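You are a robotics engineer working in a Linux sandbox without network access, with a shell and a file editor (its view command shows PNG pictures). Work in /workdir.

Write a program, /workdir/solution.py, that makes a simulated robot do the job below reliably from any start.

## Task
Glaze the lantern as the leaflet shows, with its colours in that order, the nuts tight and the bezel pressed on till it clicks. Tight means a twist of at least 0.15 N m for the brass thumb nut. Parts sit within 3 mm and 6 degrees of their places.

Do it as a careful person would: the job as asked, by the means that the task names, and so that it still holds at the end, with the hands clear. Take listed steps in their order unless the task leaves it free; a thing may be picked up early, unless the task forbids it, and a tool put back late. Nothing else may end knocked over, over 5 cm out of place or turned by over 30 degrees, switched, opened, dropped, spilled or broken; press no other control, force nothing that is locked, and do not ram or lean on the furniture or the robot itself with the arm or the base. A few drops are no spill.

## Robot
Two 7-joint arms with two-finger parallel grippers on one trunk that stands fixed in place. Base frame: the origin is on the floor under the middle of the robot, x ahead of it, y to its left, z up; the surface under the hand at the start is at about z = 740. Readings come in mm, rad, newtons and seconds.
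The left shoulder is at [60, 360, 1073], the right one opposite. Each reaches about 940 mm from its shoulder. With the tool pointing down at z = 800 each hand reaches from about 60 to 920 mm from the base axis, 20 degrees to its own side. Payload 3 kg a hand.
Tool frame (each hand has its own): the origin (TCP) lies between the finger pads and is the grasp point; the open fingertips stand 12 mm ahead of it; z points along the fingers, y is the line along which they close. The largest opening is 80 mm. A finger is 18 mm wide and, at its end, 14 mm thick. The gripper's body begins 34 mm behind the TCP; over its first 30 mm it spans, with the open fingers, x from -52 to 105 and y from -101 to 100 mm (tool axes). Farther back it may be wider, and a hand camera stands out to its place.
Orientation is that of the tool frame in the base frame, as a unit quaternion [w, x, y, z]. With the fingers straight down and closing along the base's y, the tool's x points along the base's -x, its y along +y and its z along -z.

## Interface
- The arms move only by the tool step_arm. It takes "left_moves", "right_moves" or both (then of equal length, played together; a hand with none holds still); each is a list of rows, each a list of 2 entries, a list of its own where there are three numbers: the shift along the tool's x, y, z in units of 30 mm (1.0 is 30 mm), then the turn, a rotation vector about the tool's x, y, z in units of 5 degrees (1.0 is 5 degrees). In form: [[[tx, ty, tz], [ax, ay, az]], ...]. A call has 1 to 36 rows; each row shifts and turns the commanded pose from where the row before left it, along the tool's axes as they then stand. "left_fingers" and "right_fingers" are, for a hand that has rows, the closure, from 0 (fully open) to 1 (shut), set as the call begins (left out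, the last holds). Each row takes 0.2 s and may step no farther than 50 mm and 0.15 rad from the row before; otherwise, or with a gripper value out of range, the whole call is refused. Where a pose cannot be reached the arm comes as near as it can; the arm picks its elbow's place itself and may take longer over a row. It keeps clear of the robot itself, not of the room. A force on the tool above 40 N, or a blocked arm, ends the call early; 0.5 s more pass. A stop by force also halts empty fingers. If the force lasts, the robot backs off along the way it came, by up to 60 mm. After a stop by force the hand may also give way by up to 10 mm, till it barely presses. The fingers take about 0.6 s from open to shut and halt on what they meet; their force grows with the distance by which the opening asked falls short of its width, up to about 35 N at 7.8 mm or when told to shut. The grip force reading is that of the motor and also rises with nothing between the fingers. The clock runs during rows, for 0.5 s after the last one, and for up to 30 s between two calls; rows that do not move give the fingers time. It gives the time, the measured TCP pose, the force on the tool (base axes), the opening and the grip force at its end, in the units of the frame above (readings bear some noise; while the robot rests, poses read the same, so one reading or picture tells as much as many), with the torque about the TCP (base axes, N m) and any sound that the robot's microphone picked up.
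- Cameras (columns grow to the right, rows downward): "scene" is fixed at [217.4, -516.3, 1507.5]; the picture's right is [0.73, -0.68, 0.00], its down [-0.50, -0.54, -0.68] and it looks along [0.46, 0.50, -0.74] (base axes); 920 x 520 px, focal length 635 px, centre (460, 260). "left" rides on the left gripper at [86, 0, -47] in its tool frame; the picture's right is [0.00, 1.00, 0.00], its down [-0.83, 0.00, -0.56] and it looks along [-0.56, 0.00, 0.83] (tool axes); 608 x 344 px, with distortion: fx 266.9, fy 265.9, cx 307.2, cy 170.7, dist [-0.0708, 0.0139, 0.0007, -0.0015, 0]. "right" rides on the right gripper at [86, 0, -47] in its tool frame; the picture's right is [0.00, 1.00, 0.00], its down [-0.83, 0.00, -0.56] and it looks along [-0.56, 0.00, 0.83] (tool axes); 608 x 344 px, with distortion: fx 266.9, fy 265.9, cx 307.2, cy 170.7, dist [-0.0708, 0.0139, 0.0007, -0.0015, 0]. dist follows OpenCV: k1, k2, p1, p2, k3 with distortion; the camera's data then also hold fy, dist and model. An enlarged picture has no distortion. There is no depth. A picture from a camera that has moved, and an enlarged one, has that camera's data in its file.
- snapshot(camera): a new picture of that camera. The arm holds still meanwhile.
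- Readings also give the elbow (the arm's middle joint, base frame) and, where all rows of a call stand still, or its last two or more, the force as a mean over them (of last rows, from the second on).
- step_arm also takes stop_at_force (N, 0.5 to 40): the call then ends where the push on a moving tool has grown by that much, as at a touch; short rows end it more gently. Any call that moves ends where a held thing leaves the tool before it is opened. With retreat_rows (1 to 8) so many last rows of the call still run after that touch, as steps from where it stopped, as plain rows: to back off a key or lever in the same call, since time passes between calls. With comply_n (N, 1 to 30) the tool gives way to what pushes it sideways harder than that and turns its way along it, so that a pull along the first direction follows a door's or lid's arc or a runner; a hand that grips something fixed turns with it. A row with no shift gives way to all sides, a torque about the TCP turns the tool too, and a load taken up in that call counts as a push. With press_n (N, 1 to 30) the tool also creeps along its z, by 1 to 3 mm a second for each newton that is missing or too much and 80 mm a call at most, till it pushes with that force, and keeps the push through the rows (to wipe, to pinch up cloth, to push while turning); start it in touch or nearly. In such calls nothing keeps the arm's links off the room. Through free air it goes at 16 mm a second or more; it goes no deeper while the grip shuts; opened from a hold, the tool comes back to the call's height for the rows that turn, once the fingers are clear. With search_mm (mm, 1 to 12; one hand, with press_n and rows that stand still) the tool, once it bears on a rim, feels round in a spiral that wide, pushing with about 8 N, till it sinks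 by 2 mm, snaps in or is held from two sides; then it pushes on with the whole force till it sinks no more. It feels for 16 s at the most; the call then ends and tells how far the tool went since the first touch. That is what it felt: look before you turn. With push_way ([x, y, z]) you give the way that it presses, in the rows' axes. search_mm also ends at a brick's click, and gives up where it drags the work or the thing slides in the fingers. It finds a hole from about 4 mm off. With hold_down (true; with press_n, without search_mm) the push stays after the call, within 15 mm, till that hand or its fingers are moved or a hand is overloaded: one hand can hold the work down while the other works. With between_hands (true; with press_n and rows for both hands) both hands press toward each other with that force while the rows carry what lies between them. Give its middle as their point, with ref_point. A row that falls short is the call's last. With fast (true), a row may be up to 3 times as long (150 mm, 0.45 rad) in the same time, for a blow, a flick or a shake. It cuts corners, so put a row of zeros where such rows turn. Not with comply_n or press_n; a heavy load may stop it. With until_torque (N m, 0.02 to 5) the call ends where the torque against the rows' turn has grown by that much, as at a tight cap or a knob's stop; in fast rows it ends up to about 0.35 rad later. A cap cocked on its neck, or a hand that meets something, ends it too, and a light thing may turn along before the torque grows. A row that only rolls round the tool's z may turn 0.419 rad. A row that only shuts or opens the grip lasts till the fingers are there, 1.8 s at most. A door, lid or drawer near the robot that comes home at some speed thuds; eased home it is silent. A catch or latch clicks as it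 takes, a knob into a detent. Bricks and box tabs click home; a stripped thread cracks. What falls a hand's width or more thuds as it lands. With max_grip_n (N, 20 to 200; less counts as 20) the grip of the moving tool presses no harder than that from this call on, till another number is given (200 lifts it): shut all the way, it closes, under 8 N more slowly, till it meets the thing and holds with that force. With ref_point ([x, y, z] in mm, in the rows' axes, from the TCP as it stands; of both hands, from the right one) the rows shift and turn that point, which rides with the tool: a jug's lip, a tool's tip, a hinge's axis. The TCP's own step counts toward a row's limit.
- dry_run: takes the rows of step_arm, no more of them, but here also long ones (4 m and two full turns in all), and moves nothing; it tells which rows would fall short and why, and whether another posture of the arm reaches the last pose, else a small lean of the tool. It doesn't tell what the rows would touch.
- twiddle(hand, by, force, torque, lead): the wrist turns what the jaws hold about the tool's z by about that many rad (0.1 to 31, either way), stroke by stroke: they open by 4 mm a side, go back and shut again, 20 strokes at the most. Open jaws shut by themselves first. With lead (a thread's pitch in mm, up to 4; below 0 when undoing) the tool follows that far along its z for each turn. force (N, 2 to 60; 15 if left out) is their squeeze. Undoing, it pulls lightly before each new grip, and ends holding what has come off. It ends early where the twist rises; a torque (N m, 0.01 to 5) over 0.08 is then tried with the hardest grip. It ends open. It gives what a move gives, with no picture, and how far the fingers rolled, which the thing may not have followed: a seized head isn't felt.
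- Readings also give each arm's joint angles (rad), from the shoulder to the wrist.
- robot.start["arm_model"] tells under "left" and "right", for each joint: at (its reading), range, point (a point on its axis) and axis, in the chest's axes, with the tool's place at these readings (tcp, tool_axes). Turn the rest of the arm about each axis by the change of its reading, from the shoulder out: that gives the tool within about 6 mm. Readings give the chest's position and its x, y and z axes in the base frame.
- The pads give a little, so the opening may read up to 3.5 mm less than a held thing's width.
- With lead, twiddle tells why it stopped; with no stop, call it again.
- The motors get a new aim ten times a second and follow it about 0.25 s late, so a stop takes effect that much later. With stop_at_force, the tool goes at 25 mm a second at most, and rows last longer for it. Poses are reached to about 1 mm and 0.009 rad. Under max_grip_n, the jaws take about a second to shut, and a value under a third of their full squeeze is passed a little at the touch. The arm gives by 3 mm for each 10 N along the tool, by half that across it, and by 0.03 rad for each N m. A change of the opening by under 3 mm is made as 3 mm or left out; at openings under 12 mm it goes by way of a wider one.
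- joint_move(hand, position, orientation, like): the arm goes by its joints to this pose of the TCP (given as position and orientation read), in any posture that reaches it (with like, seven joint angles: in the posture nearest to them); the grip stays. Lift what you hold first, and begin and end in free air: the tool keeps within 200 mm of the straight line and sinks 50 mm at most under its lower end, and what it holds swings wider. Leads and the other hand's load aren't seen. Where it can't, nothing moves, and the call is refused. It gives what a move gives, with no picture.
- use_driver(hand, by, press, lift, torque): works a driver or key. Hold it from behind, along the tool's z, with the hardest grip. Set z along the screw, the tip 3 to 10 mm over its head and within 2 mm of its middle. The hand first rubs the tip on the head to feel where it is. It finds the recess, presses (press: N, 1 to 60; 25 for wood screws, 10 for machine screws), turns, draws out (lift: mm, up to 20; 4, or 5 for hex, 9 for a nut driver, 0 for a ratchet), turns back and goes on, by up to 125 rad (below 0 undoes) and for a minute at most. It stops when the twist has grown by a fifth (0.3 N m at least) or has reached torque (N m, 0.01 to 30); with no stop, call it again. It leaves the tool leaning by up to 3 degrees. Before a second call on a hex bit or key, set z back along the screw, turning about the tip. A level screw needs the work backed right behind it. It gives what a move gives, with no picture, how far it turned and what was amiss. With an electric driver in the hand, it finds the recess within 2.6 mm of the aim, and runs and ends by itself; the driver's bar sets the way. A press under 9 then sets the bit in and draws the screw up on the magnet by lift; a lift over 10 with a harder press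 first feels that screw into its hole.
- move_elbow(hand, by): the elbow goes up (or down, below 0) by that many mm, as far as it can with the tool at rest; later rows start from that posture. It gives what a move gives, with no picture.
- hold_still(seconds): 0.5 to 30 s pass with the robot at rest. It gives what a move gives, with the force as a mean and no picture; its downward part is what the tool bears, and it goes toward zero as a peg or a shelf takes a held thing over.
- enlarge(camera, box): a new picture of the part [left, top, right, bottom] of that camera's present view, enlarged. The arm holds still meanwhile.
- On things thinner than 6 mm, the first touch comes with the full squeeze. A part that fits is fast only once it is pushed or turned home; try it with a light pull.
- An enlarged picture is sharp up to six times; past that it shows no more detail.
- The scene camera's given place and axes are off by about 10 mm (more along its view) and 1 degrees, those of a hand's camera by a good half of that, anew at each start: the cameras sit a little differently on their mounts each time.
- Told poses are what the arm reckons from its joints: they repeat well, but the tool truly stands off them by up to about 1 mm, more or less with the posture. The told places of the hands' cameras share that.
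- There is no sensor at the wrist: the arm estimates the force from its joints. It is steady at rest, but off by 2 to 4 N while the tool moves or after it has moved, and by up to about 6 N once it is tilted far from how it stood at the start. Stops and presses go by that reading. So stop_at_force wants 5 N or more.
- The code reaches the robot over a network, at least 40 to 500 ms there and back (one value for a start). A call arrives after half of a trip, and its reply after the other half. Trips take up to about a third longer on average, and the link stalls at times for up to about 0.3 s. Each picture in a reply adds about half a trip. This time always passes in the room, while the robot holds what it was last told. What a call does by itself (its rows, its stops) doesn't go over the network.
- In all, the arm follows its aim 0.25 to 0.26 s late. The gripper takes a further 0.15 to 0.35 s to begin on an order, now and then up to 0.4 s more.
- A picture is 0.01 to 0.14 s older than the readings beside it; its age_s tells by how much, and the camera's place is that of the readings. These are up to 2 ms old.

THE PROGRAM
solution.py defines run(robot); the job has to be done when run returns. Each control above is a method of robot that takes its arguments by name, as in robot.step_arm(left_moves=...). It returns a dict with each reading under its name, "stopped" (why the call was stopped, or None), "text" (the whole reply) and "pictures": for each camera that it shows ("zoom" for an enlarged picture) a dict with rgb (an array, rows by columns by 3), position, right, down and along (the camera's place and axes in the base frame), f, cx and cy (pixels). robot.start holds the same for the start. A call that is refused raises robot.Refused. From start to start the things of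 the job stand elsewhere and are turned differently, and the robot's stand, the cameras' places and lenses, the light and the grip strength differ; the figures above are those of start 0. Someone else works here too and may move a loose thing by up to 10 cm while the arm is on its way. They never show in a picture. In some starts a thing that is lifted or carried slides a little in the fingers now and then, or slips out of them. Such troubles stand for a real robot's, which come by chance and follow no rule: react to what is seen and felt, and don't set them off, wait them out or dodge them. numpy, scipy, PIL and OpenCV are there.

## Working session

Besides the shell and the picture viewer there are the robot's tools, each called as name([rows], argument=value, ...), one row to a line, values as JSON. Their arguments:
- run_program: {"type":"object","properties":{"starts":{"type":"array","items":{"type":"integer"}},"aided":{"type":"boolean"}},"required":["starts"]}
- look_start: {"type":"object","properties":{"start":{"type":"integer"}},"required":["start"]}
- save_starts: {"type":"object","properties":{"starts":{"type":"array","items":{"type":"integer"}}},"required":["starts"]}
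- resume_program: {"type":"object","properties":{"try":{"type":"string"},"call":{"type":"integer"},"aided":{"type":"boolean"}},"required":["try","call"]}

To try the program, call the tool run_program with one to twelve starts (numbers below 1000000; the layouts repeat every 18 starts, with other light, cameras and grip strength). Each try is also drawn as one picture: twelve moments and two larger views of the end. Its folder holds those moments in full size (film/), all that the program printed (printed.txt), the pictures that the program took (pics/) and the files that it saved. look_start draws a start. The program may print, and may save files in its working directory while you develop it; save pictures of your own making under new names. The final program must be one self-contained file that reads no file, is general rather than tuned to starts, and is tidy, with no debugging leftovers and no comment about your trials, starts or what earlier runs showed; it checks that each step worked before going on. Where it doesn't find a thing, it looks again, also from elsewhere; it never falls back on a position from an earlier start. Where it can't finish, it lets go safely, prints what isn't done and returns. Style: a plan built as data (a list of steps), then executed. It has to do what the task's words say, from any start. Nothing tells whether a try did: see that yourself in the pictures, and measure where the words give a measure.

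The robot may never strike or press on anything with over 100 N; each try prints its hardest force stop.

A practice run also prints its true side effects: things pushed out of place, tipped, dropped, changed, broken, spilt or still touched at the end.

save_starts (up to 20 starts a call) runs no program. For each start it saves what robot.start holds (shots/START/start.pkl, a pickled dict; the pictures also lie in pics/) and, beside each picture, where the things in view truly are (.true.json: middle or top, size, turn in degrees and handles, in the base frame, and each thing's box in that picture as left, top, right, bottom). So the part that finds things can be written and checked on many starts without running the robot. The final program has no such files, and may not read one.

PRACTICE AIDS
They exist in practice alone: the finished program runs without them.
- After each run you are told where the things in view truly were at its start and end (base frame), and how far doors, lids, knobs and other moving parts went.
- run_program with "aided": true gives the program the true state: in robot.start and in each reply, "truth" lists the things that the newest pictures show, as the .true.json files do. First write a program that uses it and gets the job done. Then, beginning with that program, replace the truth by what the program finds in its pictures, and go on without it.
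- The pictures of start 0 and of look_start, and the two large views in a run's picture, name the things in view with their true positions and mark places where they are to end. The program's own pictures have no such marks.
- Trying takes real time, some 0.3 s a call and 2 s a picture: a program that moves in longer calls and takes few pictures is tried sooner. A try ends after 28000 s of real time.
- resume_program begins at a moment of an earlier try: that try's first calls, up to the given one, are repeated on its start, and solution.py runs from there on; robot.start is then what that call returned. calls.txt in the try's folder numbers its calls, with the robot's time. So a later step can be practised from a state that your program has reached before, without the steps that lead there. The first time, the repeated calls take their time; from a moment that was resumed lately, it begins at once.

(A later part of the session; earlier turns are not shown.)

run_program(starts=[0,1,4,6,2,3,5,8,11,12,7,10], aided=true)

```text
start 0: the program ran to its end; ended at 212 s after 48 calls; force stops 0; side effects: none; picture: runs/011_start0/film.png
truly, at the start (base frame, mm): battery candle middle [750.0, 200.0, 805.0], turned 0.0 degrees; glass chimney middle [842.0, 180.0, 807.0], turned 0.0 degrees; orange lantern pane middle [670.0, 205.0, 795.0], turned -90.0 degrees; leaded frieze middle [670.0, -405.0, 775.0], turned -90.0 degrees; green lantern pane middle [670.0, 25.0, 795.0], turned -90.0 degrees; leaded frieze middle [670.0, -225.0, 775.0], turned -90.0 degrees; blue lantern pane middle [670.0, 115.0, 795.0], turned -90.0 degrees; leaded frieze middle [670.0, -315.0, 775.0], turned -90.0 degrees; orange lantern pane middle [605.0, 115.0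, 795.0], turned -90.0 degrees; leaded frieze middle [605.0, -315.0, 775.0], turned -90.0 degrees; green lantern pane middle [605.0, 205.0, 795.0], turned -90.0 degrees; leaded frieze middle [605.0, -405.0, 775.0], turned -90.0 degrees; blue lantern pane middle [605.0, 25.0, 795.0], turned -90.0 degrees; leaded frieze middle [605.0, -225.0, 775.0], turned -90.0 degrees; lantern roof middle [798.0, -345.0, 779.0], turned -90.0 degrees; red glass roundel middle [750.0, 100.0, 780.0], turned 0.0 degrees
truly, at the end (base frame, mm): battery candle middle [750.0, 200.0, 805.0], turned 0.0 degrees; glass chimney middle [842.0, 180.0, 807.0], turned 0.0 degrees; orange lantern pane middle [670.0, 205.0, 795.0], turned -90.0 degrees; leaded frieze middle [670.0, -405.0, 775.0], turned -90.0 degrees; green lantern pane middle [670.0, 25.0, 795.0], turned -90.0 degrees; leaded frieze middle [670.0, -225.0, 775.0], turned -90.0 degrees; blue lantern pane middle [670.0, 115.0, 795.0], turned -90.0 degrees; leaded frieze middle [670.0, -315.0, 775.0], turned -90.0 degrees; orange lantern pane middle [605.0, 115.0, 795.0], turned -90.0 degrees; leaded frieze middle [605.0, -315.0, 775.0], turned -90.0 degrees; green lantern pane middle [605.0, 205.0, 795.0], turned -90.0 degrees; leaded frieze middle [605.0, -405.0, 775.0], turned -90.0 degrees; blue lantern pane middle [605.0, 25.0, 795.0], turned -90.0 degrees; leaded frieze middle [605.0, -225.0, 775.0], turned -90.0 degrees; lantern roof middle [770.0, -98.0, 895.0], turned -91.0 degrees; red glass roundel middle [750.0, 100.0, 780.0], turned 0.0 degrees

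start 1: the program ran to its end; ended at 198 s after 99 calls; force stops 1, the hardest at 40 N; side effects: none; picture: runs/011_start1/film.png
truly, at the start (base frame, mm): battery candle middle [750.0, 200.0, 805.0], turned 0.0 degrees; glass chimney middle [842.0, 180.0, 807.0], turned 0.0 degrees; orange lantern pane middle [670.0, 205.0, 795.0], turned -90.0 degrees; leaded frieze middle [670.0, -405.0, 775.0], turned -90.0 degrees; green lantern pane middle [670.0, 25.0, 795.0], turned -90.0 degrees; leaded frieze middle [670.0, -225.0, 775.0], turned -90.0 degrees; blue lantern pane middle [670.0, 115.0, 795.0], turned -90.0 degrees; leaded frieze middle [670.0, -315.0, 775.0], turned -90.0 degrees; orange lantern pane middle [605.0, 115.0, 795.0], turned -90.0 degrees; leaded frieze middle [605.0, -315.0, 775.0], turned -90.0 degrees; green lantern pane middle [605.0, 205.0, 795.0], turned -90.0 degrees; leaded frieze middle [605.0, -405.0, 775.0], turned -90.0 degrees; blue lantern pane middle [605.0, 25.0, 795.0], turned -90.0 degrees; leaded frieze middle [605.0, -225.0, 775.0], turned -90.0 degrees; lantern roof middle [798.0, -345.0, 779.0], turned -90.0 degrees; red glass roundel middle [750.0, 100.0, 780.0], turned 0.0 degrees
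truly, at the end (base frame, mm): battery candle middle [750.0, 200.0, 805.0], turned 0.0 degrees; glass chimney middle [842.0, 180.0, 807.0], turned 0.0 degrees; orange lantern pane middle [670.0, 205.0, 795.0], turned -90.0 degrees; leaded frieze middle [670.0, -405.0, 775.0], turned -90.0 degrees; green lantern pane middle [670.0, 25.0, 795.0], turned -90.0 degrees; leaded frieze middle [670.0, -225.0, 775.0], turned -90.0 degrees; blue lantern pane middle [670.0, 115.0, 795.0], turned -90.0 degrees; leaded frieze middle [670.0, -315.0, 775.0], turned -90.0 degrees; orange lantern pane middle [605.0, 115.0, 795.0], turned -90.0 degrees; leaded frieze middle [605.0, -315.0, 775.0], turned -90.0 degrees; green lantern pane middle [605.0, 205.0, 795.0], turned -90.0 degrees; leaded frieze middle [605.0, -405.0, 775.0], turned -90.0 degrees; blue lantern pane middle [605.0, 25.0, 795.0], turned -90.0 degrees; leaded frieze middle [605.0, -225.0, 775.0], turned -90.0 degrees; lantern roof middle [744.0, -103.0, 895.0], turned -100.0 degrees; red glass roundel middle [750.0, 100.0, 780.0], turned 0.0 degrees

start 4: the program ran to its end; ended at 167 s after 111 calls; force stops 0; side effects: none; picture: runs/011_start4/film.png
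truly, at the start (base frame, mm): battery candle middle [750.0, 200.0, 805.0], turned 0.0 degrees; glass chimney middle [842.0, 180.0, 807.0], turned 0.0 degrees; orange lantern pane middle [670.0, 205.0, 795.0], turned -90.0 degrees; leaded frieze middle [670.0, -405.0, 775.0], turned -90.0 degrees; green lantern pane middle [670.0, 25.0, 795.0], turned -90.0 degrees; leaded frieze middle [670.0, -225.0, 775.0], turned -90.0 degrees; blue lantern pane middle [670.0, 115.0, 795.0], turned -90.0 degrees; leaded frieze middle [670.0, -315.0, 775.0], turned -90.0 degrees; orange lantern pane middle [605.0, 115.0, 795.0], turned -90.0 degrees; leaded frieze middle [605.0, -315.0, 775.0], turned -90.0 degrees; green lantern pane middle [605.0, 205.0, 795.0], turned -90.0 degrees; leaded frieze middle [605.0, -405.0, 775.0], turned -90.0 degrees; blue lantern pane middle [605.0, 25.0, 795.0], turned -90.0 degrees; leaded frieze middle [605.0, -225.0, 775.0], turned -90.0 degrees; lantern roof middle [798.0, -345.0, 779.0], turned -90.0 degrees; red glass roundel middle [750.0, 100.0, 780.0], turned 0.0 degrees
truly, at the end (base frame, mm): battery candle middle [750.0, 200.0, 805.0], turned 0.0 degrees; glass chimney middle [842.0, 180.0, 807.0], turned 0.0 degrees; orange lantern pane middle [670.0, 205.0, 795.0], turned -90.0 degrees; leaded frieze middle [670.0, -405.0, 775.0], turned -90.0 degrees; green lantern pane middle [670.0, 25.0, 795.0], turned -90.0 degrees; leaded frieze middle [670.0, -225.0, 775.0], turned -90.0 degrees; blue lantern pane middle [670.0, 115.0, 795.0], turned -90.0 degrees; leaded frieze middle [670.0, -315.0, 775.0], turned -90.0 degrees; orange lantern pane middle [605.0, 115.0, 795.0], turned -90.0 degrees; green lantern pane middle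 [605.0, 205.0, 795.0], turned -90.0 degrees; blue lantern pane middle [605.0, 25.0, 795.0], turned -90.0 degrees; lantern roof middle [770.0, -98.0, 895.0], turned -89.0 degrees; red glass roundel middle [769.0, -97.0, 914.0], turned 46.0 degrees; brass thumb nut middle [620.0, -45.0, 768.0], turned 0.0 degrees; brass thumb nut middle [620.0, -100.0, 768.0], turned 0.0 degrees; brass thumb nut middle [829.0, -61.0, 892.0], turned 101.0 degrees

start 6: the program crashed; ended at 62 s after 35 calls; force stops 0; side effects: none; picture: runs/011_start6/film.png
truly, at the start (base frame, mm): battery candle middle [750.0, 200.0, 805.0], turned 0.0 degrees; glass chimney middle [842.0, 180.0, 807.0], turned 0.0 degrees; orange lantern pane middle [670.0, 205.0, 795.0], turned -90.0 degrees; leaded frieze middle [670.0, -405.0, 775.0], turned -90.0 degrees; green lantern pane middle [670.0, 25.0, 795.0], turned -90.0 degrees; leaded frieze middle [670.0, -225.0, 775.0], turned -90.0 degrees; blue lantern pane middle [670.0, 115.0, 795.0], turned -90.0 degrees; leaded frieze middle [670.0, -315.0, 775.0], turned -90.0 degrees; orange lantern pane middle [605.0, 115.0, 795.0], turned -90.0 degrees; leaded frieze middle [605.0, -315.0, 775.0], turned -90.0 degrees; green lantern pane middle [605.0, 205.0, 795.0], turned -90.0 degrees; leaded frieze middle [605.0, -405.0, 775.0], turned -90.0 degrees; blue lantern pane middle [605.0, 25.0, 795.0], turned -90.0 degrees; leaded frieze middle [605.0, -225.0, 775.0], turned -90.0 degrees; lantern roof middle [798.0, -345.0, 779.0], turned -90.0 degrees; red glass roundel middle [750.0, 100.0, 780.0], turned 0.0 degrees
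truly, at the end (base frame, mm): battery candle middle [750.0, 200.0, 805.0], turned 0.0 degrees; glass chimney middle [842.0, 180.0, 807.0], turned 0.0 degrees; orange lantern pane middle [670.0, 205.0, 795.0], turned -90.0 degrees; leaded frieze middle [670.0, -405.0, 775.0], turned -90.0 degrees; green lantern pane middle [670.0, 25.0, 795.0], turned -90.0 degrees; leaded frieze middle [670.0, -225.0, 775.0], turned -90.0 degrees; blue lantern pane middle [670.0, 115.0, 795.0], turned -90.0 degrees; leaded frieze middle [670.0, -315.0, 775.0], turned -90.0 degrees; orange lantern pane middle [605.0, 115.0, 795.0], turned -90.0 degrees; leaded frieze middle [605.0, -315.0, 775.0], turned -90.0 degrees; green lantern pane middle [605.0, 205.0, 795.0], turned -90.0 degrees; leaded frieze middle [605.0, -405.0, 775.0], turned -90.0 degrees; blue lantern pane middle [605.0, 25.0, 795.0], turned -90.0 degrees; leaded frieze middle [605.0, -225.0, 775.0], turned -90.0 degrees; lantern roof middle [770.0, -100.0, 895.0], turned -90.0 degrees; red glass roundel middle [770.0, -100.0, 914.0], turned 45.0 degrees
Traceback (most recent call last):
  File "solution.py", line 458, in run
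    A.travel(raised(seat_tool, entry + 8), max(height, 970)); log(A, 'hover')
    ~~~~~~~~^^^^^^^^^^^^^^^^^^^^^^^^^^^^^^^^^^^^^^^^^^^^^^^^
  File "solution.py", line 302, in travel
    raise Trouble(f"the {self.side} arm did not get through")
<run_path>.Trouble: the left arm did not get through

start 2: the program ran to its end; ended at 141 s after 81 calls; force stops 0; side effects: none; picture: runs/011_start2/film.png
truly, at the start (base frame, mm): battery candle middle [750.0, 150.0, 805.0], turned 0.0 degrees; glass chimney middle [842.0, 130.0, 807.0], turned 0.0 degrees; orange lantern pane middle [670.0, 155.0, 795.0], turned -90.0 degrees; leaded frieze middle [670.0, -455.0, 775.0], turned -90.0 degrees; green lantern pane middle [670.0, -25.0, 795.0], turned -90.0 degrees; leaded frieze middle [670.0, -275.0, 775.0], turned -90.0 degrees; blue lantern pane middle [670.0, 65.0, 795.0], turned -90.0 degrees; leaded frieze middle [670.0, -365.0, 775.0], turned -90.0 degrees; orange lantern pane middle [605.0, 65.0, 795.0], turned -90.0 degrees; leaded frieze middle [605.0, -365.0, 775.0], turned -90.0 degrees; green lantern pane middle [605.0, 155.0, 795.0], turned -90.0 degrees; leaded frieze middle [605.0, -455.0, 775.0], turned -90.0 degrees; blue lantern pane middle [605.0, -25.0, 795.0], turned -90.0 degrees; leaded frieze middle [605.0, -275.0, 775.0], turned -90.0 degrees; lantern roof middle [798.0, -395.0, 779.0], turned -90.0 degrees; red glass roundel middle [750.0, 50.0, 780.0], turned 0.0 degrees
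truly, at the end (base frame, mm): battery candle middle [770.0, -150.0, 819.0], turned 0.0 degrees; glass chimney middle [770.0, -149.0, 821.0], turned 15.0 degrees; orange lantern pane middle [670.0, 155.0, 795.0], turned -90.0 degrees; leaded frieze middle [670.0, -455.0, 775.0], turned -90.0 degrees; green lantern pane middle [670.0, -25.0, 795.0], turned -90.0 degrees; leaded frieze middle [801.0, -98.0, 859.0], turned -30.0 degrees; blue lantern pane middle [670.0, 65.0, 795.0], turned -90.0 degrees; leaded frieze middle [670.0, -365.0, 775.0], turned -90.0 degrees; orange lantern pane middle [831.0, -151.0, 809.0], turned -90.0 degrees; leaded frieze middle [605.0, -365.0, 775.0], turned -90.0 degrees; green lantern pane middle [801.0, -98.0, 809.0], turned -30.0 degrees; leaded frieze middle [605.0, -455.0, 775.0], turned -90.0 degrees; blue lantern pane middle [605.0, -25.0, 795.0], turned -90.0 degrees; leaded frieze middle [830.0, -153.0, 874.0], turned -93.0 degrees; lantern roof middle [798.0, -395.0, 779.0], turned -90.0 degrees; red glass roundel middle [750.0, 50.0, 780.0], turned 0.0 degrees

start 3: the program ran to its end; ended at 161 s after 94 calls; force stops 0; side effects: none; picture: runs/011_start3/film.png
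truly, at the start (base frame, mm): battery candle middle [750.0, 150.0, 805.0], turned 0.0 degrees; glass chimney middle [842.0, 130.0, 807.0], turned 0.0 degrees; orange lantern pane middle [670.0, 155.0, 795.0], turned -90.0 degrees; leaded frieze middle [670.0, -455.0, 775.0], turned -90.0 degrees; green lantern pane middle [670.0, -25.0, 795.0], turned -90.0 degrees; leaded frieze middle [670.0, -275.0, 775.0], turned -90.0 degrees; blue lantern pane middle [670.0, 65.0, 795.0], turned -90.0 degrees; leaded frieze middle [670.0, -365.0, 775.0], turned -90.0 degrees; orange lantern pane middle [605.0, 65.0, 795.0], turned -90.0 degrees; leaded frieze middle [605.0, -365.0, 775.0], turned -90.0 degrees; green lantern pane middle [605.0, 155.0, 795.0], turned -90.0 degrees; leaded frieze middle [605.0, -455.0, 775.0], turned -90.0 degrees; blue lantern pane middle [605.0, -25.0, 795.0], turned -90.0 degrees; leaded frieze middle [605.0, -275.0, 775.0], turned -90.0 degrees; lantern roof middle [798.0, -395.0, 779.0], turned -90.0 degrees; red glass roundel middle [750.0, 50.0, 780.0], turned 0.0 degrees
truly, at the end (base frame, mm): battery candle middle [770.0, -150.0, 819.0], turned 0.0 degrees; glass chimney middle [771.0, -150.0, 821.0], turned 15.0 degrees; orange lantern pane middle [670.0, 155.0, 795.0], turned -90.0 degrees; leaded frieze middle [670.0, -455.0, 775.0], turned -90.0 degrees; green lantern pane middle [670.0, -25.0, 795.0], turned -90.0 degrees; leaded frieze middle [739.0, -202.0, 859.0], turned 150.0 degrees; blue lantern pane middle [800.0, -202.0, 809.0], turned -150.0 degrees; leaded frieze middle [670.0, -365.0, 775.0], turned -90.0 degrees; orange lantern pane middle [709.0, -150.0, 809.0], turned -90.0 degrees; leaded frieze middle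 [605.0, -365.0, 775.0], turned -90.0 degrees; green lantern pane middle [739.0, -203.0, 809.0], turned -30.0 degrees; leaded frieze middle [605.0, -455.0, 775.0], turned -90.0 degrees; blue lantern pane middle [605.0, -25.0, 795.0], turned -90.0 degrees; leaded frieze middle [709.0, -149.0, 859.0], turned -90.0 degrees; lantern roof middle [798.0, -395.0, 779.0], turned -90.0 degrees; red glass roundel middle [750.0, 50.0, 780.0], turned 0.0 degrees

start 5: the program ran to its end; ended at 162 s after 92 calls; force stops 0; side effects: none; picture: runs/011_start5/film.png
truly, at the start (base frame, mm): battery candle middle [750.0, 100.0, 805.0], turned 0.0 degrees; glass chimney middle [842.0, 80.0, 807.0], turned 0.0 degrees; orange lantern pane middle [670.0, 105.0, 795.0], turned -90.0 degrees; leaded frieze middle [670.0, -505.0, 775.0], turned -90.0 degrees; green lantern pane middle [670.0, -75.0, 795.0], turned -90.0 degrees; leaded frieze middle [670.0, -325.0, 775.0], turned -90.0 degrees; blue lantern pane middle [670.0, 15.0, 795.0], turned -90.0 degrees; leaded frieze middle [670.0, -415.0, 775.0], turned -90.0 degrees; orange lantern pane middle [605.0, 15.0, 795.0], turned -90.0 degrees; leaded frieze middle [605.0, -415.0, 775.0], turned -90.0 degrees; green lantern pane middle [605.0, 105.0, 795.0], turned -90.0 degrees; leaded frieze middle [605.0, -505.0, 775.0], turned -90.0 degrees; blue lantern pane middle [605.0, -75.0, 795.0], turned -90.0 degrees; leaded frieze middle [605.0, -325.0, 775.0], turned -90.0 degrees; lantern roof middle [798.0, -445.0, 779.0], turned -90.0 degrees; red glass roundel middle [750.0, 0.0, 780.0], turned 0.0 degrees
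truly, at the end (base frame, mm): battery candle middle [770.0, -201.0, 819.0], turned 42.0 degrees; glass chimney middle [770.0, -201.0, 821.0], turned 30.0 degrees; orange lantern pane middle [709.0, -200.0, 809.0], turned -90.0 degrees; leaded frieze middle [670.0, -505.0, 775.0], turned -90.0 degrees; green lantern pane middle [670.0, -75.0, 795.0], turned -90.0 degrees; leaded frieze middle [740.0, -253.0, 859.0], turned 150.0 degrees; blue lantern pane middle [800.0, -253.0, 809.0], turned -150.0 degrees; leaded frieze middle [670.0, -415.0, 775.0], turned -90.0 degrees; orange lantern pane middle [605.0, 15.0, 795.0], turned -90.0 degrees; leaded frieze middle [605.0, -415.0, 775.0], turned -90.0 degrees; green lantern pane middle [739.0, -252.0, 809.0], turned -30.0 degrees; leaded frieze middle [605.0, -505.0, 775.0], turned -90.0 degrees; blue lantern pane middle [605.0, -75.0, 795.0], turned -90.0 degrees; leaded frieze middle [710.0, -201.0, 859.0], turned -90.0 degrees; lantern roof middle [798.0, -445.0, 779.0], turned -90.0 degrees; red glass roundel middle [750.0, 0.0, 780.0], turned 0.0 degrees

start 8: the program ran to its end; ended at 137 s after 79 calls; force stops 0; side effects: none; picture: runs/011_start8/film.png
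truly, at the start (base frame, mm): battery candle middle [750.0, 50.0, 805.0], turned 0.0 degrees; glass chimney middle [842.0, 30.0, 807.0], turned 0.0 degrees; orange lantern pane middle [670.0, 55.0, 795.0], turned -90.0 degrees; leaded frieze middle [670.0, -555.0, 775.0], turned -90.0 degrees; green lantern pane middle [670.0, -125.0, 795.0], turned -90.0 degrees; leaded frieze middle [670.0, -375.0, 775.0], turned -90.0 degrees; blue lantern pane middle [670.0, -35.0, 795.0], turned -90.0 degrees; leaded frieze middle [670.0, -465.0, 775.0], turned -90.0 degrees; orange lantern pane middle [605.0, -35.0, 795.0], turned -90.0 degrees; leaded frieze middle [605.0, -465.0, 775.0], turned -90.0 degrees; green lantern pane middle [605.0, 55.0, 795.0], turned -90.0 degrees; leaded frieze middle [605.0, -555.0, 775.0], turned -90.0 degrees; blue lantern pane middle [605.0, -125.0, 795.0], turned -90.0 degrees; leaded frieze middle [605.0, -375.0, 775.0], turned -90.0 degrees; lantern roof middle [798.0, -495.0, 779.0], turned -90.0 degrees; red glass roundel middle [750.0, -50.0, 780.0], turned 0.0 degrees
truly, at the end (base frame, mm): battery candle middle [771.0, -250.0, 819.0], turned 0.0 degrees; glass chimney middle [769.0, -250.0, 821.0], turned 15.0 degrees; orange lantern pane middle [830.0, -250.0, 809.0], turned -90.0 degrees; leaded frieze middle [670.0, -555.0, 775.0], turned -90.0 degrees; green lantern pane middle [670.0, -125.0, 795.0], turned -90.0 degrees; leaded frieze middle [831.0, -249.0, 859.0], turned -90.0 degrees; blue lantern pane middle [670.0, -35.0, 795.0], turned -90.0 degrees; leaded frieze middle [670.0, -465.0, 775.0], turned -90.0 degrees; orange lantern pane middle [605.0, -35.0, 795.0], turned -90.0 degrees; leaded frieze middle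 [605.0, -465.0, 775.0], turned -90.0 degrees; green lantern pane middle [801.0, -197.0, 809.0], turned -30.0 degrees; leaded frieze middle [605.0, -555.0, 775.0], turned -90.0 degrees; blue lantern pane middle [605.0, -125.0, 795.0], turned -90.0 degrees; leaded frieze middle [800.0, -197.0, 859.0], turned 150.0 degrees; lantern roof middle [798.0, -495.0, 779.0], turned -90.0 degrees; red glass roundel middle [750.0, -50.0, 780.0], turned 0.0 degrees

start 11: the program ran to its end; ended at 164 s after 96 calls; force stops 0; side effects: none; picture: runs/011_start11/film.png
truly, at the start (base frame, mm): battery candle middle [750.0, 250.0, 805.0], turned 0.0 degrees; glass chimney middle [842.0, 230.0, 807.0], turned 0.0 degrees; orange lantern pane middle [670.0, 255.0, 795.0], turned -90.0 degrees; leaded frieze middle [670.0, -355.0, 775.0], turned -90.0 degrees; green lantern pane middle [670.0, 75.0, 795.0], turned -90.0 degrees; leaded frieze middle [670.0, -175.0, 775.0], turned -90.0 degrees; blue lantern pane middle [670.0, 165.0, 795.0], turned -90.0 degrees; leaded frieze middle [670.0, -265.0, 775.0], turned -90.0 degrees; orange lantern pane middle [605.0, 165.0, 795.0], turned -90.0 degrees; leaded frieze middle [605.0, -265.0, 775.0], turned -90.0 degrees; green lantern pane middle [605.0, 255.0, 795.0], turned -90.0 degrees; leaded frieze middle [605.0, -355.0, 775.0], turned -90.0 degrees; blue lantern pane middle [605.0, 75.0, 795.0], turned -90.0 degrees; leaded frieze middle [605.0, -175.0, 775.0], turned -90.0 degrees; lantern roof middle [798.0, -295.0, 779.0], turned -90.0 degrees; red glass roundel middle [750.0, 150.0, 780.0], turned 0.0 degrees
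truly, at the end (base frame, mm): battery candle middle [770.0, -50.0, 819.0], turned 27.0 degrees; glass chimney middle [770.0, -50.0, 821.0], turned 15.0 degrees; orange lantern pane middle [670.0, 255.0, 795.0], turned -90.0 degrees; leaded frieze middle [670.0, -355.0, 775.0], turned -90.0 degrees; green lantern pane middle [739.0, -102.0, 809.0], turned -30.0 degrees; leaded frieze middle [739.0, -103.0, 859.0], turned -30.0 degrees; blue lantern pane middle [670.0, 165.0, 795.0], turned -90.0 degrees; leaded frieze middle [670.0, -265.0, 775.0], turned -90.0 degrees; orange lantern pane middle [709.0, -50.0, 809.0], turned -90.0 degrees; leaded frieze middle [605.0, -265.0, 775.0], turned -90.0 degrees; green lantern pane middle [605.0, 255.0, 795.0], turned -90.0 degrees; leaded frieze middle [605.0, -355.0, 775.0], turned -90.0 degrees; blue lantern pane middle [801.0, -102.0, 809.0], turned -150.0 degrees; leaded frieze middle [709.0, -50.0, 859.0], turned -90.0 degrees; lantern roof middle [798.0, -295.0, 779.0], turned -90.0 degrees; red glass roundel middle [750.0, 150.0, 780.0], turned 0.0 degrees

start 12: the program crashed; ended at 135 s after 64 calls; force stops 0; side effects: none; picture: runs/011_start12/film.png
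truly, at the start (base frame, mm): battery candle middle [750.0, 250.0, 805.0], turned 0.0 degrees; glass chimney middle [842.0, 230.0, 807.0], turned 0.0 degrees; orange lantern pane middle [670.0, 255.0, 795.0], turned -90.0 degrees; leaded frieze middle [670.0, -355.0, 775.0], turned -90.0 degrees; green lantern pane middle [670.0, 75.0, 795.0], turned -90.0 degrees; leaded frieze middle [670.0, -175.0, 775.0], turned -90.0 degrees; blue lantern pane middle [670.0, 165.0, 795.0], turned -90.0 degrees; leaded frieze middle [670.0, -265.0, 775.0], turned -90.0 degrees; orange lantern pane middle [605.0, 165.0, 795.0], turned -90.0 degrees; leaded frieze middle [605.0, -265.0, 775.0], turned -90.0 degrees; green lantern pane middle [605.0, 255.0, 795.0], turned -90.0 degrees; leaded frieze middle [605.0, -355.0, 775.0], turned -90.0 degrees; blue lantern pane middle [605.0, 75.0, 795.0], turned -90.0 degrees; leaded frieze middle [605.0, -175.0, 775.0], turned -90.0 degrees; lantern roof middle [798.0, -295.0, 779.0], turned -90.0 degrees; red glass roundel middle [750.0, 150.0, 780.0], turned 0.0 degrees
truly, at the end (base frame, mm): battery candle middle [770.0, -49.0, 819.0], turned 30.0 degrees; glass chimney middle [770.0, -50.0, 821.0], turned 15.0 degrees; orange lantern pane middle [670.0, 255.0, 795.0], turned -90.0 degrees; leaded frieze middle [670.0, -355.0, 775.0], turned -90.0 degrees; green lantern pane middle [800.0, 2.0, 809.0], turned -30.0 degrees; leaded frieze middle [670.0, -175.0, 775.0], turned -90.0 degrees; blue lantern pane middle [670.0, 165.0, 795.0], turned -90.0 degrees; leaded frieze middle [670.0, -265.0, 775.0], turned -90.0 degrees; orange lantern pane middle [806.0, -39.0, 804.0], turned -136.0 degrees; leaded frieze middle [605.0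, -265.0, 775.0], turned -90.0 degrees; green lantern pane middle [605.0, 255.0, 795.0], turned -90.0 degrees; leaded frieze middle [605.0, -355.0, 775.0], turned -90.0 degrees; blue lantern pane middle [605.0, 75.0, 795.0], turned -90.0 degrees; leaded frieze middle [725.0, -112.0, 775.0], turned 53.0 degrees; lantern roof middle [798.0, -295.0, 779.0], turned -90.0 degrees; red glass roundel middle [750.0, 150.0, 780.0], turned 0.0 degrees
Traceback (most recent call last):
  File "solution.py", line 458, in run
    A.travel(raised(seat_tool, entry + 8), max(height, 970)); log(A, 'hover')
    ~~~~~~~~^^^^^^^^^^^^^^^^^^^^^^^^^^^^^^^^^^^^^^^^^^^^^^^^
  File "solution.py", line 302, in travel
    raise Trouble(f"the {self.side} arm did not get through")
<run_path>.Trouble: the right arm did not get through

start 7: the program ran to its end; ended at 169 s after 94 calls; force stops 0; side effects: none; picture: runs/011_start7/film.png
truly, at the start (base frame, mm): battery candle middle [750.0, 200.0, 805.0], turned 0.0 degrees; glass chimney middle [842.0, 180.0, 807.0], turned 0.0 degrees; orange lantern pane middle [670.0, 205.0, 795.0], turned -90.0 degrees; leaded frieze middle [670.0, -405.0, 775.0], turned -90.0 degrees; green lantern pane middle [670.0, 25.0, 795.0], turned -90.0 degrees; leaded frieze middle [670.0, -225.0, 775.0], turned -90.0 degrees; blue lantern pane middle [670.0, 115.0, 795.0], turned -90.0 degrees; leaded frieze middle [670.0, -315.0, 775.0], turned -90.0 degrees; orange lantern pane middle [605.0, 115.0, 795.0], turned -90.0 degrees; leaded frieze middle [605.0, -315.0, 775.0], turned -90.0 degrees; green lantern pane middle [605.0, 205.0, 795.0], turned -90.0 degrees; leaded frieze middle [605.0, -405.0, 775.0], turned -90.0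 degrees; blue lantern pane middle [605.0, 25.0, 795.0], turned -90.0 degrees; leaded frieze middle [605.0, -225.0, 775.0], turned -90.0 degrees; lantern roof middle [798.0, -345.0, 779.0], turned -90.0 degrees; red glass roundel middle [750.0, 100.0, 780.0], turned 0.0 degrees
truly, at the end (base frame, mm): battery candle middle [771.0, -100.0, 819.0], turned 0.0 degrees; glass chimney middle [771.0, -100.0, 821.0], turned 0.0 degrees; orange lantern pane middle [670.0, 205.0, 795.0], turned -90.0 degrees; leaded frieze middle [670.0, -405.0, 775.0], turned -90.0 degrees; green lantern pane middle [739.0, -152.0, 809.0], turned -30.0 degrees; leaded frieze middle [740.0, -153.0, 859.0], turned -30.0 degrees; blue lantern pane middle [800.0, -153.0, 809.0], turned -150.0 degrees; leaded frieze middle [670.0, -315.0, 775.0], turned -90.0 degrees; orange lantern pane middle [709.0, -100.0, 809.0], turned -90.0 degrees; leaded frieze middle [605.0, -315.0, 775.0], turned -90.0 degrees; green lantern pane middle [605.0, 205.0, 795.0], turned -90.0 degrees; leaded frieze middle [605.0, -405.0, 775.0], turned -90.0 degrees; blue lantern pane middle [605.0, 25.0, 795.0], turned -90.0 degrees; leaded frieze middle [710.0, -100.0, 859.0], turned -90.0 degrees; lantern roof middle [798.0, -345.0, 779.0], turned -90.0 degrees; red glass roundel middle [750.0, 100.0, 780.0], turned 0.0 degrees

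start 10: the program ran to its end; ended at 128 s after 79 calls; force stops 0; side effects: none; picture: runs/011_start10/film.png
truly, at the start (base frame, mm): battery candle middle [750.0, 100.0, 805.0], turned 0.0 degrees; glass chimney middle [842.0, 80.0, 807.0], turned 0.0 degrees; orange lantern pane middle [670.0, 105.0, 795.0], turned -90.0 degrees; leaded frieze middle [670.0, -505.0, 775.0], turned -90.0 degrees; green lantern pane middle [670.0, -75.0, 795.0], turned -90.0 degrees; leaded frieze middle [670.0, -325.0, 775.0], turned -90.0 degrees; blue lantern pane middle [670.0, 15.0, 795.0], turned -90.0 degrees; leaded frieze middle [670.0, -415.0, 775.0], turned -90.0 degrees; orange lantern pane middle [605.0, 15.0, 795.0], turned -90.0 degrees; leaded frieze middle [605.0, -415.0, 775.0], turned -90.0 degrees; green lantern pane middle [605.0, 105.0, 795.0], turned -90.0 degrees; leaded frieze middle [605.0, -505.0, 775.0], turned -90.0 degrees; blue lantern pane middle [605.0, -75.0, 795.0], turned -90.0 degrees; leaded frieze middle [605.0, -325.0, 775.0], turned -90.0 degrees; lantern roof middle [798.0, -445.0, 779.0], turned -90.0 degrees; red glass roundel middle [750.0, 0.0, 780.0], turned 0.0 degrees
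truly, at the end (base frame, mm): battery candle middle [769.0, -200.0, 819.0], turned 45.0 degrees; glass chimney middle [769.0, -200.0, 821.0], turned 30.0 degrees; orange lantern pane middle [830.0, -201.0, 809.0], turned -90.0 degrees; green lantern pane middle [670.0, -75.0, 795.0], turned -90.0 degrees; leaded frieze middle [800.0, -148.0, 859.0], turned -30.0 degrees; blue lantern pane middle [670.0, 15.0, 795.0], turned -90.0 degrees; leaded frieze middle [670.0, -415.0, 775.0], turned -90.0 degrees; orange lantern pane middle [605.0, 15.0, 795.0], turned -90.0 degrees; leaded frieze middle [605.0, -415.0, 775.0], turned -90.0 degrees; green lantern pane middle [800.0, -147.0, 809.0], turned -30.0 degrees; blue lantern pane middle [605.0, -75.0, 795.0], turned -90.0 degrees; leaded frieze middle [830.0, -202.0, 875.0], turned -88.0 degrees; lantern roof middle [798.0, -445.0, 779.0], turned -90.0 degrees; red glass roundel middle [750.0, 0.0, 780.0], turned 0.0 degrees; brass thumb nut middle [620.0, -145.0, 768.0], turned 0.0 degrees; brass thumb nut middle [620.0, -200.0, 768.0], turned 0.0 degrees
```

```bash
cd /workdir; cut -c1-260 runs/011_start0/log.txt | grep -vE "^(left|right|chest|look|lift|t:)" | head -70
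```

```text
start 0 [ 770. -100.  760.]
===== roof right cost 0.3 drop 0.0 w 51 tilt 0 from [ 798. -345.  760.]
   truth pre lantern roof [0. 0. 0.] {'size': [174.0, 151.0, 38.0], 'yaw': -90.0, 'tilt': 0, 'foot_top_z': [760.0, 798.0]}
down       t 8 w 8 r p [ 798.1 -345.2  797.8] e [ 0.1 -0.2  0.5] yaw 60.1 F [0.4 0.2 0.6] T [0.14 0.33 0.06] gap 69.0 g 0.0  
shut       t 10 w 12 r p [ 797.7 -345.2  797.6] e [-0.3 -0.2  0.3] yaw 60.0 F [ 1.2 -1.3 -0.4] T [0.22 0.29 0.17] gap 51.5 g 35.1  
hover      t 14 w 23 r p [769.6 -99.5 931.9] e [-0.1  0.7 -0.2] yaw 60.1 F [-0.6  1.  -4.9] T [-0.04  0.12  0.21] gap 51.5 g 35.0  
   truth hover lantern roof [0.1 0.3 1.7] {'size': [174.0, 151.0, 38.0], 'yaw': -90.0, 'tilt': 0, 'foot_top_z': [895.0, 934.0]}
in         t 16 w 27 r p [ 770.3 -100.1  913.4] e [0.6 0.1 2.8] yaw 60.1 F [-0.3 -1.1 -0.7] T [ 0.06 -0.09  0.  ] gap 51.5 g 34.6  
   above seat [ 0.6  0.1 -0.2]
open       t 19 w 34 r p [ 770.3 -100.1  913.3] e [0.6 0.1 2.7] yaw 60.1 F [ 0.6 -1.   0.3] T [ 0.07  0.3  -0.02] gap 59.4 g 0.0  
   truth after lantern roof [0. 0. 0.] {'size': [174.0, 151.0, 38.0], 'yaw': -90.0, 'tilt': 0, 'foot_top_z': [876.0, 914.0]}
===== nut right cost 0.3 drop 0.0 w 22 tilt 0 from [ 620. -155.  760.]
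down       t 29 w 47 r p [ 619.8 -154.6  777.4] e [-0.2  0.4  0.1] yaw 60.1 F [-0.2 -0.7 -0.7] T [ 0.17  0.2  -0.04] gap 34.3 g 0.1  
shut       t 30 w 49 r p [ 619.7 -154.6  777.3] e [-0.3  0.4  0. ] yaw 60.1 F [-0.8 -1.5 -0.5] T [0.19 0.13 0.  ] gap 21.1 g 34.8  
hover      t 34 w 57 r p [ 770.3 -169.5  912.4] e [0.2 0.3 0.6] yaw 75.0 F [-0.7 -0.5 -1.4] T [ 0.18 -0.1   0.13] gap 20.8 g 35.0  
in         t 36 w 61 r p [ 770.  -169.5  901.7] e [0. 0. 0.] yaw 75.0 F [ 0.3 -0.7  0. ] T [0.24 0.34 0.05] gap 20.8 g 34.9 stopped in row 4 (right hand): the force on the tool changed by as much as was asked; the commanded pose now l 
   above seat [-0.1  0.3  5.4]
twiddle    t 131 w 283 r p [ 770.6 -176.7  898.7] e [0. 0. 0.] yaw 38.8 F [  3.1 -10.8   3.8] T [0.19 0.15 0.18] gap 78.5 g 0.1  ['fingers rolled: 10.734', 'strokes: 6']
]
fingers rolled: 10.734
strokes: 6
   above seat [ 0.5 -6.9  2.4]
twiddle    t 148 w 334 r p [ 766.2 -173.6  900.2] e [0. 0. 0.] yaw 13.4 F [-0.5 -6.4  0.4] T [0.02 0.05 0.02] gap 31.7 g 0.0 the twist at the wrist rose to the torque asked for ['fingers rolled: 0.332', 'strokes: 2']
gap: 79.9
fingers rolled: 0.332
strokes: 2
stopped: the twist at the wrist rose to the torque asked for
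   above seat [-3.9 -3.8  3.9]
open       t 149 w 340 r p [ 766.3 -171.8  900.4] e [0.1 1.8 0.2] yaw 13.4 F [-1.7 -6.1  1.6] T [0.15 0.17 0.14] gap 28.4 g 0.2  
===== nut left cost 1.3 drop 0.0 w 22 tilt 0 from [ 620. -100.  760.]
down       t 164 w 353 l p [ 616.1 -101.1  776.3] e [-3.9 -1.1 -1. ] yaw -30.3 F [ 0.  -1.3 -0.8] T [0.23 0.02 0.02] gap 34.3 g 0.1  
shut       t 165 w 355 l p [ 616.1 -101.1  776.4] e [-3.9 -1.1 -0.9] yaw -30.3 F [ 0.1 -1.2 -0.5] T [0.23 0.03 0.  ] gap 20.5 g 35.2  
hover      t 169 w 362 l p [704.6 -64.4 909.9] e [-2.8 -1.4 -1. ] yaw -45.4 F [ 1.8 -3.8 -4.3] T [0.35 0.11 0.03] gap 20.5 g 34.8  
in         t 170 w 365 l p [704.5 -64.7 903. ] e [0. 0. 0.] yaw -45.4 F [ 1.9 -4.4 -2.9] T [0.52 0.1  0.13] gap 20.5 g 35.0 stopped in row 3 (left hand): the force on the tool changed by as much as was asked; the commanded pose now li 
   above seat [-2.9 -1.7  7.6]
twiddle    t 204 w 413 l p [705.8 -60.5 901.2] e [0. 0. 0.] yaw -55.9 F [-0.8 -1.6 -0.5] T [ 0.07 -0.13 -0.15] gap 0.0 g 27.9 the grip shut on nothing ['heard: thud', 'fingers rolled: 6.458', 'strokes: 3']
0.13, -0.15]
heard: thud
fingers rolled: 6.458
strokes: 3
stopped: the grip shut on nothing
   above seat [-1.6  2.5  5.8]
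twiddle    t 206 w 415 l p [705.8 -60.5 901.2] e [0. 0. 0.] yaw -55.9 F [-0.7 -1.7 -0.4] T [ 0.08 -0.12 -0.15] gap 0.0 g 27.7 the jaws are shut, and hold nothing ['fingers rolled: 0.0', 'strokes: 0']
, -0.12, -0.15]
fingers rolled: 0.0
strokes: 0
stopped: the jaws are shut, and hold nothing
   above seat [-1.6  2.5  5.8]
twiddle    t 208 w 417 l p [705.8 -60.5 901.2] e [0. 0. 0.] yaw -55.9 F [-0.8 -1.6 -0.3] T [ 0.08 -0.13 -0.15] gap 0.0 g 27.2 the jaws are shut, and hold nothing ['fingers rolled: 0.0', 'strokes: 0']
, -0.13, -0.15]
fingers rolled: 0.0
strokes: 0
stopped: the jaws are shut, and hold nothing
   above seat [-1.6  2.5  5.8]
open       t 209 w 417 l p [705.8 -60.5 901.2] e [0. 0. 0.] yaw -55.9 F [-0.8 -1.6 -0.4] T [ 0.08 -0.12 -0.15] gap 30.0 g 0.1  
```

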